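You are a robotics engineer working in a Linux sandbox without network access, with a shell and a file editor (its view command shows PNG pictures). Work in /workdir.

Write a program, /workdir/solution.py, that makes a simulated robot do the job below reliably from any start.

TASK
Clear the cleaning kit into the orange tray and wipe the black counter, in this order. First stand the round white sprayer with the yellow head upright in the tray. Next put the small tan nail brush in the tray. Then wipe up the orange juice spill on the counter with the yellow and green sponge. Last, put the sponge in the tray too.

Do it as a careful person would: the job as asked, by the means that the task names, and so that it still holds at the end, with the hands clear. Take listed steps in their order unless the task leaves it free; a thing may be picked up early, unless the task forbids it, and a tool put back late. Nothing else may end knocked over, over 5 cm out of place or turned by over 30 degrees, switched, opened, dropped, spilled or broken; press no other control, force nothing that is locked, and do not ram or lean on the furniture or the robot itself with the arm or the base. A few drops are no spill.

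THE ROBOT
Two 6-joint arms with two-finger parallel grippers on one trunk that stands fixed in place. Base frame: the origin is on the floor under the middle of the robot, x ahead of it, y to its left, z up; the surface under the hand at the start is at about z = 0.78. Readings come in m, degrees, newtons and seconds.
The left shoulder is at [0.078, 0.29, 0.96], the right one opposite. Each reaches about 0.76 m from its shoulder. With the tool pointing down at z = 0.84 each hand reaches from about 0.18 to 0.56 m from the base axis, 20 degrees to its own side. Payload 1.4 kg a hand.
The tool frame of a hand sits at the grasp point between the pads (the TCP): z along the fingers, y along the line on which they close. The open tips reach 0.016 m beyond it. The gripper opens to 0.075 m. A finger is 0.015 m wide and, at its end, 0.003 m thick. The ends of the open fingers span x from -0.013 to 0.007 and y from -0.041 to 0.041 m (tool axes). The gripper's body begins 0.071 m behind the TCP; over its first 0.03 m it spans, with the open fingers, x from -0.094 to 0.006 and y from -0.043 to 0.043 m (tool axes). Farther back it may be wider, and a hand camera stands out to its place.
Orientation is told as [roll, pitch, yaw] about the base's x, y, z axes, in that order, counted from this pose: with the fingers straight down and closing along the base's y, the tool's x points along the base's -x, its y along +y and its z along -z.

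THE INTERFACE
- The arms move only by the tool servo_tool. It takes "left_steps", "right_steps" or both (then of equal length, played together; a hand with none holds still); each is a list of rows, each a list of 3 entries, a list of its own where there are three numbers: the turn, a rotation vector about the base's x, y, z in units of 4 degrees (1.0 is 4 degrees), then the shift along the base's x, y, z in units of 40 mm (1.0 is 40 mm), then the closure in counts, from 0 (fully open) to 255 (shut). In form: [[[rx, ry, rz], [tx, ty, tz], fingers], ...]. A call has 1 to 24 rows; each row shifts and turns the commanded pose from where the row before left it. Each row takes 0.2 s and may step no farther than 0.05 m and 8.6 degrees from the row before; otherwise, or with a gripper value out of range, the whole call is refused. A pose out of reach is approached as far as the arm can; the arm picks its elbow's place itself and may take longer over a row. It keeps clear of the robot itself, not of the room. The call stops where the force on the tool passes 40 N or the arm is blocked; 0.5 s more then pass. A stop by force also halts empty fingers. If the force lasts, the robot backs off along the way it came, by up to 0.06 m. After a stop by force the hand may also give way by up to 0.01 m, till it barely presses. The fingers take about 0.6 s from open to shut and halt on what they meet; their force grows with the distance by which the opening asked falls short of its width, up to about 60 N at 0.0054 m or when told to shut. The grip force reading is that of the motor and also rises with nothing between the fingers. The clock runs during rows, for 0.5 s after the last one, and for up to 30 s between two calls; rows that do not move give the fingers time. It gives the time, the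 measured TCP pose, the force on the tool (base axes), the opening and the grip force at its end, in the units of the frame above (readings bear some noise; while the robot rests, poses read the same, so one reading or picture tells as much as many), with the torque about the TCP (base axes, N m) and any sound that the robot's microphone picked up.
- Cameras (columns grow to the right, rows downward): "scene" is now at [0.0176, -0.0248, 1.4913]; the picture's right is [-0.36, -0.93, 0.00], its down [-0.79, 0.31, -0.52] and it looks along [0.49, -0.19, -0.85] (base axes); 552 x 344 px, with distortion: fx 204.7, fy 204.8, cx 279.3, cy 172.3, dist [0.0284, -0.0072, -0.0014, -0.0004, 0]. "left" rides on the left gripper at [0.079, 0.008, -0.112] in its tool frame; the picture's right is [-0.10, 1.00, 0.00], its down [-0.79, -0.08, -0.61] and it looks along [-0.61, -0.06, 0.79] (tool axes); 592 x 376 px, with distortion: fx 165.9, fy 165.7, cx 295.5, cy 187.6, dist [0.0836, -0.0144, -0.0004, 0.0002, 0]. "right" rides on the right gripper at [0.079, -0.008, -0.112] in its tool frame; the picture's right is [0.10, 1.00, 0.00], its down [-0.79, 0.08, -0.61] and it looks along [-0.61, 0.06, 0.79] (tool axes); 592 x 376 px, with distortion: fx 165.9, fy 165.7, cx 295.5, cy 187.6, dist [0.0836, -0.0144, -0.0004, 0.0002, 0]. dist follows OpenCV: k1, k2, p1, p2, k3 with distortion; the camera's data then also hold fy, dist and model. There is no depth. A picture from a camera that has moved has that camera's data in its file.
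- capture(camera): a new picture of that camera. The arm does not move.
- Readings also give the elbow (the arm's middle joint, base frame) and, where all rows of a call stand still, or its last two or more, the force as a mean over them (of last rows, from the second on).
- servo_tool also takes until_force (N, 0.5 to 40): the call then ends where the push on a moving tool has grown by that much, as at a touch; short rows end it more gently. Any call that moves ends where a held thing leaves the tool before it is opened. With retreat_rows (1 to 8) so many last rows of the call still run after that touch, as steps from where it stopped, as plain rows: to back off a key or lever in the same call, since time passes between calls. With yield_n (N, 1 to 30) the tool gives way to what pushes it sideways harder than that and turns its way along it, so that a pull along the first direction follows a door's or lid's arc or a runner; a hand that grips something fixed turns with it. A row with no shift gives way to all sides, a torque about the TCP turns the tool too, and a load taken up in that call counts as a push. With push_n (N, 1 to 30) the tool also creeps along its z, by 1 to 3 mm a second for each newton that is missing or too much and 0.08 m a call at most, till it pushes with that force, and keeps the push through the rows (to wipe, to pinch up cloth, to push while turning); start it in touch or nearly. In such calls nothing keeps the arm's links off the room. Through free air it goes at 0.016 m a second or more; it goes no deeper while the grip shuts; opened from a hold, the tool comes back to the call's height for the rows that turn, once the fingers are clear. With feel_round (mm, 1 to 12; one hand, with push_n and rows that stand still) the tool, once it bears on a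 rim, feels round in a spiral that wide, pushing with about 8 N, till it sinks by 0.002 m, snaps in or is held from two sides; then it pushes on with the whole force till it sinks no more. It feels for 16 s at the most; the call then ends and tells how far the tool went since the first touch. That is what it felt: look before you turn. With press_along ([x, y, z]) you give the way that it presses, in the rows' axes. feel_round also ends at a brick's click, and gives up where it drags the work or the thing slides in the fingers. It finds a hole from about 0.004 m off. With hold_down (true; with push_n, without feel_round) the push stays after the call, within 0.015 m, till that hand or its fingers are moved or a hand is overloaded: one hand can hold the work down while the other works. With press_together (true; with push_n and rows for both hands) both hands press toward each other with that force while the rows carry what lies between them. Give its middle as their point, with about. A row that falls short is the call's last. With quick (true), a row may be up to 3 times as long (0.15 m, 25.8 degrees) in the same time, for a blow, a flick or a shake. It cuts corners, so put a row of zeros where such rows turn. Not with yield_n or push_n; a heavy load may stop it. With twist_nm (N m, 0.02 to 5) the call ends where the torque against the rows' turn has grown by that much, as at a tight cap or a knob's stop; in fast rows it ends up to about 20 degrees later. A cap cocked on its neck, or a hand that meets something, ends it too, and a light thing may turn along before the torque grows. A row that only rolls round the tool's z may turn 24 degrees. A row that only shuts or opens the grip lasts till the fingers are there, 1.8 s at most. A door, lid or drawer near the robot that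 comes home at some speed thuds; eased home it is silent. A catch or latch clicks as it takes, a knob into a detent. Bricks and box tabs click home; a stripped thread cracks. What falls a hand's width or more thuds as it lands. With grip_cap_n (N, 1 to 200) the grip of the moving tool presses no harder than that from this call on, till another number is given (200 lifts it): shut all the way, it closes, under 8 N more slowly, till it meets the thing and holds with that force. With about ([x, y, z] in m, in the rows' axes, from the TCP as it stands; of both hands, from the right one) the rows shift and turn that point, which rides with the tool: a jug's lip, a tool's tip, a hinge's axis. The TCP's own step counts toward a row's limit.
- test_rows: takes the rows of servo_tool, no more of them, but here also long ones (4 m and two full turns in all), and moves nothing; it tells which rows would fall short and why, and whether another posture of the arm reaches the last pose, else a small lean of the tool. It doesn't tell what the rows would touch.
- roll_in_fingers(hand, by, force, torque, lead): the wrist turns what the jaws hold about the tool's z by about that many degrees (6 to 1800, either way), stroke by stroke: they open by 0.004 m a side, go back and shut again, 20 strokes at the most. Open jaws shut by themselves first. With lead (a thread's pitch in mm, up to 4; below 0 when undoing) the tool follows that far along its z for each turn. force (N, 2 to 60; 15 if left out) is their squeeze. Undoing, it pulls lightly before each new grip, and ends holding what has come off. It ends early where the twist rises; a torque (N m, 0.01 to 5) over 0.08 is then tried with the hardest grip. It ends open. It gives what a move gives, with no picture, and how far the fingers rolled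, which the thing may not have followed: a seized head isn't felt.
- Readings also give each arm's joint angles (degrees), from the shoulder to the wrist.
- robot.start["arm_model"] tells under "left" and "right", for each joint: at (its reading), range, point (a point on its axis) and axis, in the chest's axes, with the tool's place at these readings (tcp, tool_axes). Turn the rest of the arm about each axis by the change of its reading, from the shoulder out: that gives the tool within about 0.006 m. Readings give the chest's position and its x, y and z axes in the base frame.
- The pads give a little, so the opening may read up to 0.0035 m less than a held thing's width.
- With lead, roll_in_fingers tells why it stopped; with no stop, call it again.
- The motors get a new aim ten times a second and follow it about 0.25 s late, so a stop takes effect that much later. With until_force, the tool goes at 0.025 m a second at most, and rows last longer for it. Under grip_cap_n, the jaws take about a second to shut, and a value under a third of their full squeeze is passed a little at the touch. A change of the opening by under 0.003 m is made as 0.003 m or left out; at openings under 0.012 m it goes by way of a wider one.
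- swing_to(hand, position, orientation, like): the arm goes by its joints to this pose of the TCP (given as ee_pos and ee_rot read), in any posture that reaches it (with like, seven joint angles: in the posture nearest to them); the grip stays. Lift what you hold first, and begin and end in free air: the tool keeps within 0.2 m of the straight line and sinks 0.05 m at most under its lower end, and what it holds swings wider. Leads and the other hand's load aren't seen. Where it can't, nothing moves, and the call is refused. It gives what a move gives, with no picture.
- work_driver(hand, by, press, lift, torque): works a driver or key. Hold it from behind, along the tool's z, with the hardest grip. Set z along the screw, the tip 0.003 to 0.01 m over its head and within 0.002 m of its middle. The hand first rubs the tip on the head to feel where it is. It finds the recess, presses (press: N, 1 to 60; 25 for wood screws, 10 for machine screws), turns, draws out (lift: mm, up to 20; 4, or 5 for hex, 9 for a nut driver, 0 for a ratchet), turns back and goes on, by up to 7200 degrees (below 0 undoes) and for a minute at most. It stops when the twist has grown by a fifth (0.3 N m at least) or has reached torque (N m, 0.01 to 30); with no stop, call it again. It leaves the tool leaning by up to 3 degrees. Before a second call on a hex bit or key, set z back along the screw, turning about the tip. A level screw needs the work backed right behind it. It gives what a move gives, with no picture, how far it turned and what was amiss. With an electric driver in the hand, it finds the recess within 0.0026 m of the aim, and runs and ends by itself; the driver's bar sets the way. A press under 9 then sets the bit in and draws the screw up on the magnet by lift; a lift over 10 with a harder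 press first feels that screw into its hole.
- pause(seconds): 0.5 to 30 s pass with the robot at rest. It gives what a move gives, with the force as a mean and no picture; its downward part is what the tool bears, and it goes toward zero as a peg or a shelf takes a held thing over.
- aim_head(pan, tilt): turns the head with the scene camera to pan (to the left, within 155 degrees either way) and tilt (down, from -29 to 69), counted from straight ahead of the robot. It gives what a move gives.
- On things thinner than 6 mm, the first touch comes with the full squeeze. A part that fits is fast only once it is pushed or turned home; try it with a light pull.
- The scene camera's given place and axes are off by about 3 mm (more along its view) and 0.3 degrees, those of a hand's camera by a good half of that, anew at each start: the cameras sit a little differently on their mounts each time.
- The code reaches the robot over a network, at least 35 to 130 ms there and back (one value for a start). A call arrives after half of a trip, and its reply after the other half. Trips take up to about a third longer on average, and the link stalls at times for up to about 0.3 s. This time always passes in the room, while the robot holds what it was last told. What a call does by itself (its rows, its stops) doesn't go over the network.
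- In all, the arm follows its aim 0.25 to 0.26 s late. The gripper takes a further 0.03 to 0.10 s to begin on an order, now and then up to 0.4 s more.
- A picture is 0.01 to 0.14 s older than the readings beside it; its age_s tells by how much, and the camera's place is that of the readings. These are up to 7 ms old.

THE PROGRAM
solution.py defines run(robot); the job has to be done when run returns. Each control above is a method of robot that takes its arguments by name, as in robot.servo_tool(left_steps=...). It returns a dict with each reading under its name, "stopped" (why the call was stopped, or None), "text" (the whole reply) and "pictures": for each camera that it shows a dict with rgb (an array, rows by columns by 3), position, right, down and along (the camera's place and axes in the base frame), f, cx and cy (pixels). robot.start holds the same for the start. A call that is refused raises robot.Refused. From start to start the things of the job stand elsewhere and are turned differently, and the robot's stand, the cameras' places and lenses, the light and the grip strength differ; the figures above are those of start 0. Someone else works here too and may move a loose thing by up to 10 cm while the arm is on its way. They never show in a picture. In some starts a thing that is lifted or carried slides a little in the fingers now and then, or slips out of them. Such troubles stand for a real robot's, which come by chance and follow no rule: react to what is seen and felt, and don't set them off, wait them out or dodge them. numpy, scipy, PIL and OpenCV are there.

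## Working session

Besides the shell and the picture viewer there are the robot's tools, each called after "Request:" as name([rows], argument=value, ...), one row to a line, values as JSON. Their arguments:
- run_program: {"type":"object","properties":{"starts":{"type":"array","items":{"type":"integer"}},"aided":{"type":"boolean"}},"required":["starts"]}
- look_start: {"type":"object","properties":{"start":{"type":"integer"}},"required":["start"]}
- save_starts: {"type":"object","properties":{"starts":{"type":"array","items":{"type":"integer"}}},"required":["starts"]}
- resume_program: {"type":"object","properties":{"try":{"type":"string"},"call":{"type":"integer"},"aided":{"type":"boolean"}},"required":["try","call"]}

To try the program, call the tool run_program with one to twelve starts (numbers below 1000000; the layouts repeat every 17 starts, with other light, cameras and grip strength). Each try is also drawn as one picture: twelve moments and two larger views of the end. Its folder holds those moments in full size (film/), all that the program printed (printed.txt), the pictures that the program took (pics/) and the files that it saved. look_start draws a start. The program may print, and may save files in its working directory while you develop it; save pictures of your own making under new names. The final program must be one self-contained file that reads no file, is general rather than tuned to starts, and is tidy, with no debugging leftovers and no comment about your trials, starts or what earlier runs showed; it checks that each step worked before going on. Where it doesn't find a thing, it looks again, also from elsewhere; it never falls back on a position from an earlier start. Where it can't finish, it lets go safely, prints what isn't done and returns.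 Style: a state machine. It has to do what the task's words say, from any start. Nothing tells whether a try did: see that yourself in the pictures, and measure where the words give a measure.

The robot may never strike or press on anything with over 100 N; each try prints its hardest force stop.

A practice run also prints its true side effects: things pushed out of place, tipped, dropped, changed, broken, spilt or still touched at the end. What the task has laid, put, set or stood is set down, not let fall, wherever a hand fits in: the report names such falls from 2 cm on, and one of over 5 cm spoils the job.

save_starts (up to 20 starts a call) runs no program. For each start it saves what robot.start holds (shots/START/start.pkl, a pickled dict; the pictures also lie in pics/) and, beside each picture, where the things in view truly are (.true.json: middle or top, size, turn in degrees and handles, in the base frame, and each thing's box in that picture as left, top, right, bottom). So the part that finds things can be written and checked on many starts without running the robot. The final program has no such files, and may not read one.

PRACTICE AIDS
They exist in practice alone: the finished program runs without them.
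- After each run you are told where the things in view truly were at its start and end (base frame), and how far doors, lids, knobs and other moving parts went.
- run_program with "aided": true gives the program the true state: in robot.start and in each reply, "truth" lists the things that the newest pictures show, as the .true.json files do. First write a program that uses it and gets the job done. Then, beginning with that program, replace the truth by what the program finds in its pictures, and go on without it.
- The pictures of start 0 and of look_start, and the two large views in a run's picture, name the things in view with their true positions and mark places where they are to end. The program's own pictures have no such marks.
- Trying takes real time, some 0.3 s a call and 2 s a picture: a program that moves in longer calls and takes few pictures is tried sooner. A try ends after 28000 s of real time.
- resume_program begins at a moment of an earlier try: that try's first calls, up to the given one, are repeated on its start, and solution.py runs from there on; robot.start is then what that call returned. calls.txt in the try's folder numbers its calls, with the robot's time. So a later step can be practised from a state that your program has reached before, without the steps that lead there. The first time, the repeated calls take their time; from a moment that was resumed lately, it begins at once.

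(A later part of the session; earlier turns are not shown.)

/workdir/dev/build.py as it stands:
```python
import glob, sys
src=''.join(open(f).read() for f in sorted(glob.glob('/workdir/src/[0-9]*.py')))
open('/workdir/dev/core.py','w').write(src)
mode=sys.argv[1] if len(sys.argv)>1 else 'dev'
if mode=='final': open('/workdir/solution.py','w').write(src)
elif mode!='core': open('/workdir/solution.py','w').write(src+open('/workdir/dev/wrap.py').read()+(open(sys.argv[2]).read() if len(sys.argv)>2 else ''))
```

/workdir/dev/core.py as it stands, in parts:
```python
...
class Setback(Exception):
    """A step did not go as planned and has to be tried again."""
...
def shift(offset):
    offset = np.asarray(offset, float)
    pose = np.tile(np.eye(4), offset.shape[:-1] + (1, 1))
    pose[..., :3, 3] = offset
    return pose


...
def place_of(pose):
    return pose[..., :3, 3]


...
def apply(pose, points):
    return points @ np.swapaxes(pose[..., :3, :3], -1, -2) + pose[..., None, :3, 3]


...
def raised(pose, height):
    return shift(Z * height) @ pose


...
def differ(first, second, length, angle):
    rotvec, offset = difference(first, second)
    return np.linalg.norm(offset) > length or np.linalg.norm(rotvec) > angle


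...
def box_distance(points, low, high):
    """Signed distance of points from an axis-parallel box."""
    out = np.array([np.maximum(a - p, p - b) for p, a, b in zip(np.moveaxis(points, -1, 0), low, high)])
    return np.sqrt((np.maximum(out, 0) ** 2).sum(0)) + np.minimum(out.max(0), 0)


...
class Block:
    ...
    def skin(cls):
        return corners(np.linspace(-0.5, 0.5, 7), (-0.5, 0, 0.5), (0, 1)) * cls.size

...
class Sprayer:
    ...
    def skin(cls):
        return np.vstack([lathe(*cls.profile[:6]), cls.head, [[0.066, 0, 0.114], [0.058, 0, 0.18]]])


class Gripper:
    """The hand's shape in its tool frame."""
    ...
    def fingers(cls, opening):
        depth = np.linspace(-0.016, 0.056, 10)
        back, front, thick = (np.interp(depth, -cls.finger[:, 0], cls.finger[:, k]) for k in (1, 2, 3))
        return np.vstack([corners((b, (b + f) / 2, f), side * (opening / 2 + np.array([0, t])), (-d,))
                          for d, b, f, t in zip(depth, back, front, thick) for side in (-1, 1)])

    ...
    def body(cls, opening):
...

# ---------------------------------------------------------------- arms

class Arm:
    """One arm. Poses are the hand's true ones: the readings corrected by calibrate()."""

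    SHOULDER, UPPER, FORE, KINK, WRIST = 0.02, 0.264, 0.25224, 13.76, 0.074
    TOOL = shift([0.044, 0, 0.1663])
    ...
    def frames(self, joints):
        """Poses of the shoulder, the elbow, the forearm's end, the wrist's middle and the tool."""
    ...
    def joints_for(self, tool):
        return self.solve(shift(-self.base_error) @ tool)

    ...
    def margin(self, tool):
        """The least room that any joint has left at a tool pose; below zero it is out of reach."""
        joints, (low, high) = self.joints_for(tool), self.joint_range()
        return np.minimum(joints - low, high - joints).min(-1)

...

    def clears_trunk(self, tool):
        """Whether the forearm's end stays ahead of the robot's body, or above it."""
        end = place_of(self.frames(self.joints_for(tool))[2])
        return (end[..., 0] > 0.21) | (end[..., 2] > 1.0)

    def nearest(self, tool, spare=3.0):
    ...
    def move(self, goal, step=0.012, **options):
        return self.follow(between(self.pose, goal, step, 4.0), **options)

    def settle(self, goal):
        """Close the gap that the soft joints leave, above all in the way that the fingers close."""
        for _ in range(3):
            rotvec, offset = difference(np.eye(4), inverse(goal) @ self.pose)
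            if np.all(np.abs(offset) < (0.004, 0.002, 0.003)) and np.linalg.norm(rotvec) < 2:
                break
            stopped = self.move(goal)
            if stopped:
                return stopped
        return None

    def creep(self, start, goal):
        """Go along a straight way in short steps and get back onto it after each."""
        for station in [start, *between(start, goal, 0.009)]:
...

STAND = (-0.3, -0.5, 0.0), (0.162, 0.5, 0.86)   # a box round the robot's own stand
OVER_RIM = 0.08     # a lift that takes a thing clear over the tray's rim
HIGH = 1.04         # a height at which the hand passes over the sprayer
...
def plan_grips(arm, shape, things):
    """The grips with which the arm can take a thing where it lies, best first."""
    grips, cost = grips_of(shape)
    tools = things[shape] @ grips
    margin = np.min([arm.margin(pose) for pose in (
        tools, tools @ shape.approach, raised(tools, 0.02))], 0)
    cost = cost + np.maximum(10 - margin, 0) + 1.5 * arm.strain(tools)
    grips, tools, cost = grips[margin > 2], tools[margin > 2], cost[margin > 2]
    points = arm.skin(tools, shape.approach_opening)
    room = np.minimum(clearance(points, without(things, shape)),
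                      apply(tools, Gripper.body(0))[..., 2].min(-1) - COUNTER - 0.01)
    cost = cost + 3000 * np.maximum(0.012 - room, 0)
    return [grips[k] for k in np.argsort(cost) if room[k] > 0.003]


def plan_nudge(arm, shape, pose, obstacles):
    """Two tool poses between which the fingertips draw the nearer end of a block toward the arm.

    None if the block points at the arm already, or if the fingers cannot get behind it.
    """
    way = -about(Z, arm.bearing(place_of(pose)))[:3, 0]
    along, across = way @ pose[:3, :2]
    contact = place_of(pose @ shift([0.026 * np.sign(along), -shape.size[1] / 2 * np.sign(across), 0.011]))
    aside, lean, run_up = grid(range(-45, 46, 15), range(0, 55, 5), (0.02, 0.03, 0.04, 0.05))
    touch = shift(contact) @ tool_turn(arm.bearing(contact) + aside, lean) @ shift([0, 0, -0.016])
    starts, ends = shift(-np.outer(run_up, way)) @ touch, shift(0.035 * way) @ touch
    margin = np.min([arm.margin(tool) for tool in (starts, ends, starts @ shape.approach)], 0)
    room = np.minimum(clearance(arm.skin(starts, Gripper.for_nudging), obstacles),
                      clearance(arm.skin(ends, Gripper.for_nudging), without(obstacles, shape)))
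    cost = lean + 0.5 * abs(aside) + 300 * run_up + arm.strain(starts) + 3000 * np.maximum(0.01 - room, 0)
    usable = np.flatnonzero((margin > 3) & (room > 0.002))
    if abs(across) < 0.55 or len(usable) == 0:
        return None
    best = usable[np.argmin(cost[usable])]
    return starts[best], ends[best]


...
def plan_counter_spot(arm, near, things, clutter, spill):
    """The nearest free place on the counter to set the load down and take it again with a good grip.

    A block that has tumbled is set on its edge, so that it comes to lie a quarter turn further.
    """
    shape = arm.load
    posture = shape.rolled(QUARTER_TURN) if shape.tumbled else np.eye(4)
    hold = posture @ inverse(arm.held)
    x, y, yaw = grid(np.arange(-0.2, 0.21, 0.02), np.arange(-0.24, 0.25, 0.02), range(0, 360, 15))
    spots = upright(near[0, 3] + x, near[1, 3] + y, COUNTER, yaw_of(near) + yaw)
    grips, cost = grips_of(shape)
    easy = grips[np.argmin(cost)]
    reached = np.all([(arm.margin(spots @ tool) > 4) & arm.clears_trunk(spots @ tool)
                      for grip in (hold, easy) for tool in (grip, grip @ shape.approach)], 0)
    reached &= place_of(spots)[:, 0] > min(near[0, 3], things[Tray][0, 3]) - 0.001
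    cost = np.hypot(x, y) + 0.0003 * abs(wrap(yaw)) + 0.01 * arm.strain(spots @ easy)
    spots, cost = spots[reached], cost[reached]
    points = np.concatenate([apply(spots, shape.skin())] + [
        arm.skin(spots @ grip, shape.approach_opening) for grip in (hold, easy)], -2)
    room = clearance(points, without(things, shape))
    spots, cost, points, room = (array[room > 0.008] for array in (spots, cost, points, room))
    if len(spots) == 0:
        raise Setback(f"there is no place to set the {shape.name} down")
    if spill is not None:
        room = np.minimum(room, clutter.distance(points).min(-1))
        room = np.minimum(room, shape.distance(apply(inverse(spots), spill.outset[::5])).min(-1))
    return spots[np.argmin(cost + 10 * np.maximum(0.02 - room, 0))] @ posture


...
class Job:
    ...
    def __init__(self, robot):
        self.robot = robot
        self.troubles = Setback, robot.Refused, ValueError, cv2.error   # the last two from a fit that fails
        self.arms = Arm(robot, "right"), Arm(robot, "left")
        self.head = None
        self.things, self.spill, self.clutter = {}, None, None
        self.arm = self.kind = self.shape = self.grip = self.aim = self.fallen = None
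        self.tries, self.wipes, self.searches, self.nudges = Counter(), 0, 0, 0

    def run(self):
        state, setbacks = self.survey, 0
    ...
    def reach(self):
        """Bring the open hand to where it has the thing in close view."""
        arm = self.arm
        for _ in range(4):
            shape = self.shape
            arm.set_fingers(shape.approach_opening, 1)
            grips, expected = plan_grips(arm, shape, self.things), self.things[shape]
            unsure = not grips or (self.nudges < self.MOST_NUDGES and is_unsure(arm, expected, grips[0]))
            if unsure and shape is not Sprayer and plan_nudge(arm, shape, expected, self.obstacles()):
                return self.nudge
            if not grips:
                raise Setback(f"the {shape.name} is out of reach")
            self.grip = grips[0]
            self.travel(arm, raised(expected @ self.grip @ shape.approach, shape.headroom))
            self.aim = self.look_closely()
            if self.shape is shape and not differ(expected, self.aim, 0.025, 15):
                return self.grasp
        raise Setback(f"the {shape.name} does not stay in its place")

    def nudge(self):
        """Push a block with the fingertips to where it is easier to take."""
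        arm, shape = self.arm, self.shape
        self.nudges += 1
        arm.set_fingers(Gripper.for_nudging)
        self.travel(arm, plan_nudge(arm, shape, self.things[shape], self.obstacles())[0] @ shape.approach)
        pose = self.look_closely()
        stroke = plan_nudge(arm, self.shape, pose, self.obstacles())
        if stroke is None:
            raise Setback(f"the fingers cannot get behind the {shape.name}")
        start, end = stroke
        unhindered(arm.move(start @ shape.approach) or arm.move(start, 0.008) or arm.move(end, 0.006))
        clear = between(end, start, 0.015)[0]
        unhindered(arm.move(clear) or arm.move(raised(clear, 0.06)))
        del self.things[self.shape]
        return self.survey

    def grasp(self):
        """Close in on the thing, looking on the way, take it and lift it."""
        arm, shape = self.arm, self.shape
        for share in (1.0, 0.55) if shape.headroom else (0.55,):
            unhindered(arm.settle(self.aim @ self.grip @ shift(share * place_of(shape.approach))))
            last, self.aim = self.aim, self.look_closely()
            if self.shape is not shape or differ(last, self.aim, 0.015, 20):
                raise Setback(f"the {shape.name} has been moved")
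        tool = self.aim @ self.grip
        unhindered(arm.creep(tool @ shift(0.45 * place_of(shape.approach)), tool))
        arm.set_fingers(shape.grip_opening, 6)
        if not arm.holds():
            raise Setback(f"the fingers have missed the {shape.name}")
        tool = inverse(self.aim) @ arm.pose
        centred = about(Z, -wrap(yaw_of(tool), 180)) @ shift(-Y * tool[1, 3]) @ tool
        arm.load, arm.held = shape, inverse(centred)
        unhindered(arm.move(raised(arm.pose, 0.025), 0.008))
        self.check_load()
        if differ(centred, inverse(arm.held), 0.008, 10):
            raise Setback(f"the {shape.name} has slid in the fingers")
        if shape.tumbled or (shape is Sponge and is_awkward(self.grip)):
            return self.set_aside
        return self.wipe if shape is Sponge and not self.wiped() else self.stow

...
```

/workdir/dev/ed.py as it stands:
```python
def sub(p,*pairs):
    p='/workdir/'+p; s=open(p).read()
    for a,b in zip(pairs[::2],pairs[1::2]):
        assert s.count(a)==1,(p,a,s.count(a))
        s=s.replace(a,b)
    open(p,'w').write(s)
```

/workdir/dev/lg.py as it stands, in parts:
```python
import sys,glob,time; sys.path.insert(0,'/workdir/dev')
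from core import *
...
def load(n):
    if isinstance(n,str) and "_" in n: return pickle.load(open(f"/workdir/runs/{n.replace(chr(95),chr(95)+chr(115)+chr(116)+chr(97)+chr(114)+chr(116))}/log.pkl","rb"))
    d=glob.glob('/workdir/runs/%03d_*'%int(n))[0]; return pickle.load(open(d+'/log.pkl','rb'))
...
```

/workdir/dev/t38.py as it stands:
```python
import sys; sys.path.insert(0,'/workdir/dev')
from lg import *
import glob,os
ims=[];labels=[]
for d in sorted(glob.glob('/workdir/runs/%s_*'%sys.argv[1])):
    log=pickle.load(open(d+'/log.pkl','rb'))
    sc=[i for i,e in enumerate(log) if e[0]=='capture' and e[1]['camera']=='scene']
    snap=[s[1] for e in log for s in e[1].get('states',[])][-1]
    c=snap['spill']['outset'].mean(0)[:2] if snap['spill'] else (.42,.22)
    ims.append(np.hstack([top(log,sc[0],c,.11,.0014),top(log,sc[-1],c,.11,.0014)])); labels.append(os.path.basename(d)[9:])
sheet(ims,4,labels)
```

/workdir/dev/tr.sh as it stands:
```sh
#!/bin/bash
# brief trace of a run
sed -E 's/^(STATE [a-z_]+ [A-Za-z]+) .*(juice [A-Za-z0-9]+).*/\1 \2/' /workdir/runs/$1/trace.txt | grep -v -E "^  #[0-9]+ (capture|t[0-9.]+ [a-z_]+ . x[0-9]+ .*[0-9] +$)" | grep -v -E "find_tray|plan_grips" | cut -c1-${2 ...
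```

View /workdir/viz/a.png

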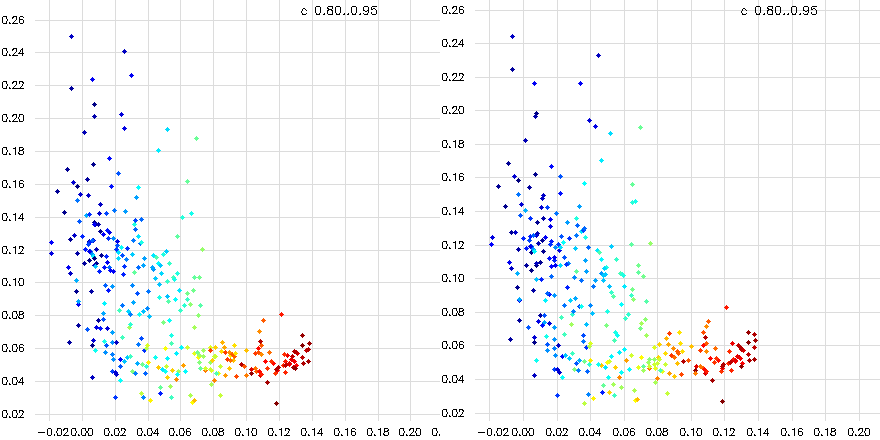

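```bash
cd /workdir; cat > /tmp/e.py <<'EOF'
import sys; sys.path.insert(0,'/workdir/dev')
from ed import sub
sub('src/40_arm.py','''    def clears_trunk(self, tool):
        """Whether the forearm's end stays ahead of the robot's body, or above it."""
        end = place_of(self.frames(self.joints_for(tool))[2])
        return (end[..., 0] > 0.21) | (end[..., 2] > 1.0)
''','''    def clears_body(self, tool):
        """Whether, going by the readings, the hand and the forearm keep clear of the robot's body."""
        shoulder, _, forearm, _, hand = self.frames(self.joints_for(tool) - self.joint_error)
        points = apply(hand, np.vstack([Gripper.fingers(Gripper.widest), Gripper.body(Gripper.widest)]))
        from_shoulder = np.linalg.norm(points - place_of(shoulder)[..., None, :], axis=-1)
        hand_clear = np.all((from_shoulder > 0.066) & (box_distance(points, *STAND) > 0.012), -1)
        return hand_clear & ((forearm[..., 0, 3] > 0.21) | (forearm[..., 2, 3] > 1.0))
''',
'''# ---------------------------------------------------------------- arms

''','''# ---------------------------------------------------------------- arms

STAND = (-0.3, -0.5, 0.0), (0.162, 0.5, 0.86)   # a box round the robot's own stand


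''',
'''            if np.all(np.abs(offset) < (0.004, 0.002, 0.003)) and np.linalg.norm(rotvec) < 2:
                break
            stopped = self.move(goal)
            if stopped:
                return stopped
        return None
''','''            if np.all(np.abs(offset) < (0.004, 0.002, 0.003)) and np.linalg.norm(rotvec) < 2:
                break
            stopped = self.move(goal)
            if stopped:
                return stopped
        if differ(self.pose, goal, 0.015, 10):
            raise Setback(f"the {self.side} hand does not get where it should")
        return None
''')
sub('src/50_plans.py','''STAND = (-0.3, -0.5, 0.0), (0.162, 0.5, 0.86)   # a box round the robot's own stand
''','',
'''    grips, tools, cost = grips[margin > 2], tools[margin > 2], cost[margin > 2]
    points = arm.skin(tools, shape.approach_opening)
''','''    grips, tools, cost = grips[margin > 2], tools[margin > 2], cost[margin > 2]
    clear = np.all([arm.clears_body(pose) for pose in (
        tools, tools @ shape.approach, raised(tools @ shape.approach, 0.025))], 0)
    points = arm.skin(tools, shape.approach_opening)
''',
'''if room[k] > 0.003]''','''if clear[k] and room[k] > 0.003]''',
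'''    usable = np.flatnonzero((margin > 3) & (room > 0.002))
''','''    clear = arm.clears_body(ends) & arm.clears_body(starts @ shape.approach)
    usable = np.flatnonzero((margin > 3) & (room > 0.002) & clear)
''',
'''    reached = np.all([(arm.margin(spots @ tool) > 4) & arm.clears_trunk(spots @ tool)
                      for grip in (hold, easy) for tool in (grip, grip @ shape.approach)], 0)
    reached &= place_of(spots)[:, 0] > min(near[0, 3], things[Tray][0, 3]) - 0.001
''','''    reached = place_of(spots)[:, 0] > min(near[0, 3], things[Tray][0, 3]) - 0.001
    for tool in (hold, hold @ shape.approach, easy, easy @ shape.approach):
        reached[reached] = arm.margin(spots[reached] @ tool) > 4
        reached[reached] = arm.clears_body(spots[reached] @ tool)
''')
sub('src/60_job.py','''        self.tries, self.wipes, self.searches, self.nudges = Counter(), 0, 0, 0
''','''        self.tries, self.wipes, self.searches, self.nudges = Counter(), 0, 0, 0
        self.vain_grips = []   # tool poses at which the fingers did not get hold
''',
'''            self.grip = grips[0]
            self.travel''','''            self.grip = next((grip for grip in grips if all(
                differ(expected @ grip, vain, 0.02, 8) for vain in self.vain_grips)), grips[0])
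            self.travel''',
'''        arm, shape = self.arm, self.shape
        for share in (1.0, 0.55)''','''        arm, shape = self.arm, self.shape
        self.vain_grips.append(self.aim @ self.grip)
        for share in (1.0, 0.55)''',
'''            raise Setback(f"the fingers have missed the {shape.name}")
''','''            raise Setback(f"the fingers have missed the {shape.name}")
        self.vain_grips = []
''')
EOF
python3 /tmp/e.py; python3 dev/build.py core; cat > dev/t62.py <<'EOF'
import sys; sys.path.insert(0,'/workdir/dev')
from lg import *
import core,core_old,os
B=pickle.load(open('/workdir/dev/B.pkl','rb'))
log=load('035_86010')
class R:
    def __init__(s,st): s.start=st
arm=Arm(R(log[0][2]),'left')
for d in (0,-.003,-.006,-.01,-.02,.01,.02,.03): print(d,arm.clears_body(shift([d,0,0])@B).mean().round(3),end='; ')
print()
allp=pickle.load(open('/workdir/dev/allq.pkl','rb'))
for side in ('left','right'):
    arm=Arm(R(log[0][2]),side); q=np.array([q for s,q,m in allp if s==side]); m=np.array([m for s,q,m in allp if s==side])
    c=arm.clears_body(arm.frames(q)[-1]); print(side,len(q),'met',m.sum(),'of these clear',(c&m).sum(),'not met but flagged',(~c&~m).sum())
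# grips old and new
for d in sorted(sum([glob.glob('/workdir/runs/%s_*'%p) for p in sys.argv[1:]],[])):
    log=pickle.load(open(d+'/log.pkl','rb')); out=[]
    for i,n,snap in [(i,s[0],s[1]) for i,e in enumerate(log) for s in e[1].get('states',[])]:
        if n!='reach' or len(out)>3: continue
        g=[]
        for M in (core_old,core):
            things={getattr(M,k):v for k,v in snap['things'].items()}
            arm=M.Arm(R(log[0][2]),snap['side']); a=snap['arms'][snap['side']]
            arm.joint_error,arm.base_error=a['joint_error'],a['base_error']
            G=M.plan_grips(arm,getattr(M,snap['shape']),things); g.append(G[0] if G else None)
        f=lambda G:'None' if G is None else 'lean %.0f roll %.0f x %.0f'%(np.degrees(np.arcsin(G[0,2])),np.degrees(np.arcsin(G[1,2])),1000*G[0,3])
        if f(g[0])!=f(g[1]): out.append('%s: %s -> %s'%(snap['shape'],f(g[0]),f(g[1])))
    if out: print(os.path.basename(d),int(d.split('start')[1])%17,sorted(set(out)))
EOF
python3 dev/t62.py 031 032 033 034 035 2>&1 | tail -30
```

```text
0 0.018; -0.003 0.015; -0.006 0.015; -0.01 0.012; -0.02 0.003; 0.01 0.133; 0.02 0.586; 0.03 0.802; 
left 6357 met 260 of these clear 0 not met but flagged 40
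right 2511 met 0 of these clear 0 not met but flagged 0
034_start75011 7 ['Brush: lean -20 roll 0 x 3 -> lean -10 roll 0 x 1']
034_start75028 7 ['Brush: lean -20 roll 0 x 3 -> lean -15 roll 0 x 2']
034_start75045 7 ['Brush: lean -20 roll 0 x 3 -> lean -15 roll 0 x 2']
035_start86010 7 ['Brush: lean -20 roll 0 x 3 -> lean -10 roll 0 x 1']
```

```bash
cd /workdir; python3 dev/build.py dev; python3 dev/t40.py 035; python3 dev/t38.py 035; bash dev/tr.sh 035_start75031 150 | grep -v "^  #" | head -40
```

```text
035_start75031 Spr   1  -2 y  0 | Bru   6  -3 y  0 | Spo   3  -6 y -1 0/23 1/3 0/0 0/2 0/1 1/2 0/0 wipes 1 aside 2 nudge 0 cling 0 left 4
035_start86000 Spr   4  -3 y -3 | Bru   1  -2 y  0 | Spo  -1  -5 y -1 1/1 1/2 1/1 0/0 wipes 1 aside 0 nudge 0 cling 0 left 2
035_start86001 Spr   1  -3 y -4 | Bru   5  -2 y  0 | Spo   0  -7 y  1 0/1 1/1 0/0 0/1 wipes 1 aside 0 nudge 0 cling 0 left 2
035_start86002 Spr   6  -3 y  2 | Bru   5  -5 y  1 | Spo   6 -11 y -1 1/3 0/1 0/1 0/1 wipes 1 aside 1 nudge 0 cling 0 left 4
035_start86003 Spr   5  -5 y -2 | Bru   5   2 y -1 | Spo   8   2 y  2 1/2 1/2 0/1 0/0 wipes 1 aside 1 nudge 0 cling 0 left 0
035_start86004 Spr   2  -5 y  2 | Bru   9  -3 y -2 | Spo   3  -7 y -1 1/4 1/1 1/2 0/1 wipes 1 aside 0 nudge 0 cling 0 left 0
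035_start86005 Spr   6  -6 y  6 | Bru   3  -4 y -2 | Spo   3  -6 y -1 0/1 0/1 0/1 0/1 wipes 1 aside 0 nudge 1 cling 0 left 0
035_start86006 Spr   4   0 y  0 | Bru   5  -2 y  0 | Spo   2  -6 y -1 1/1 0/1 0/1 0/0 wipes 1 aside 0 nudge 0 cling 0 left 0
035_start86007 Spr   4   1 y -4 | Bru   1  -6 y -1 | Spo  -2  -7 y  0 1/3 0/1 0/1 0/0 wipes 1 aside 1 nudge 0 cling 0 left 2
035_start86008 Spr   2  -6 y  2 | Bru   5  -4 y -1 | Spo   2  -6 y  1 1/2 1/1 0/0 0/1 wipes 1 aside 1 nudge 0 cling 0 left 4
035_start86009 Spr   5  -1 y -6 | Bru   8   3 y  0 | Spo   9  -3 y  1 1/2 0/2 0/1 0/0 wipes 1 aside 0 nudge 0 cling 0 left 0
035_start86010 Spr   8  -1 y -3 1/2 1/1 0/1 0/0 wipes 0 aside 0 nudge 0 cling 0 left 0
STATE survey None juice None
STATE choose None juice 541
STATE calibrate Sprayer juice 541
    calibrate (np.True_, array([0.4322, 0.0295, 0.0759, 0.9204, 1.0503, 3.6129]), array([ 0.0072, -0.0042, -0.0035]))
STATE reach Sprayer juice 541
    look_closely Sprayer(0.464 -0.273 0.778 y90 t0)
STATE grasp Sprayer juice 541
    look_closely Sprayer(0.461 -0.273 0.778 y90 t0)
    look_closely Sprayer(0.462 -0.271 0.780 y90 t0)
    find_held (array([-0.0516, -0.3205, -0.4681]), array([ 0.0011, -0.0016,  0.0231]))
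SETBACK the sprayer has slid in the fingers
STATE recover Sprayer juice 541
STATE set_aside Sprayer juice 541
    plan_counter_spot (0.462 -0.271 0.780 y75 t0)
    find_held (array([ 0.1003, -0.7106, -0.3284]), array([-0.0026, -0.0003,  0.0023]))
    find_held (array([ 0.0776, -0.1728, -0.2058]), array([-0.0005, -0.0001,  0.0004]))
STATE survey Sprayer juice 541
STATE choose Sprayer juice 539
STATE reach Sprayer juice 539
    look_closely Sprayer(0.461 -0.267 0.776 y74 t0)
STATE grasp Sprayer juice 539
    look_closely Sprayer(0.461 -0.267 0.778 y75 t0)
    look_closely Sprayer(0.461 -0.267 0.778 y74 t0)
    find_held (array([-0.1818,  0.0484, -0.1118]), array([ 0.0007, -0.0006, -0.0015]))
STATE stow Sprayer juice 539
    plan_spot (0.508 -0.094 0.784 y30 t0)
    find_held (array([0.1308, 0.0513, 0.1054]), array([-0.0006,  0.0004, -0.0004]))
    find_held (array([ 0.0116, -0.7621, -0.0214]), array([-0.0024, -0.0001,  0.0018]))
    find_held (array([-0.0396,  0.0228,  0.2002]), array([ 0.    , -0.    , -0.0001]))
STATE survey Sprayer juice 539
STATE choose Sprayer juice 539
STATE calibrate Brush juice 539
    calibrate (np.True_, array([-0.067 , -0.1382,  0.0407, -1.0408,  1.3077, -4.8308]), array([-0.0041, -0.0075, -0.0059]))
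STATE reach Brush juice 539
    look_closely Brush(0.365 0.178 0.777 y107 t0)
STATE grasp Brush juice 539
    look_closely Brush(0.365 0.176 0.777 y106 t0)
STATE stow Brush juice 539
    plan_spot (0.432 -0.010 0.784 y105 t0)
STATE survey Brush juice 539
```

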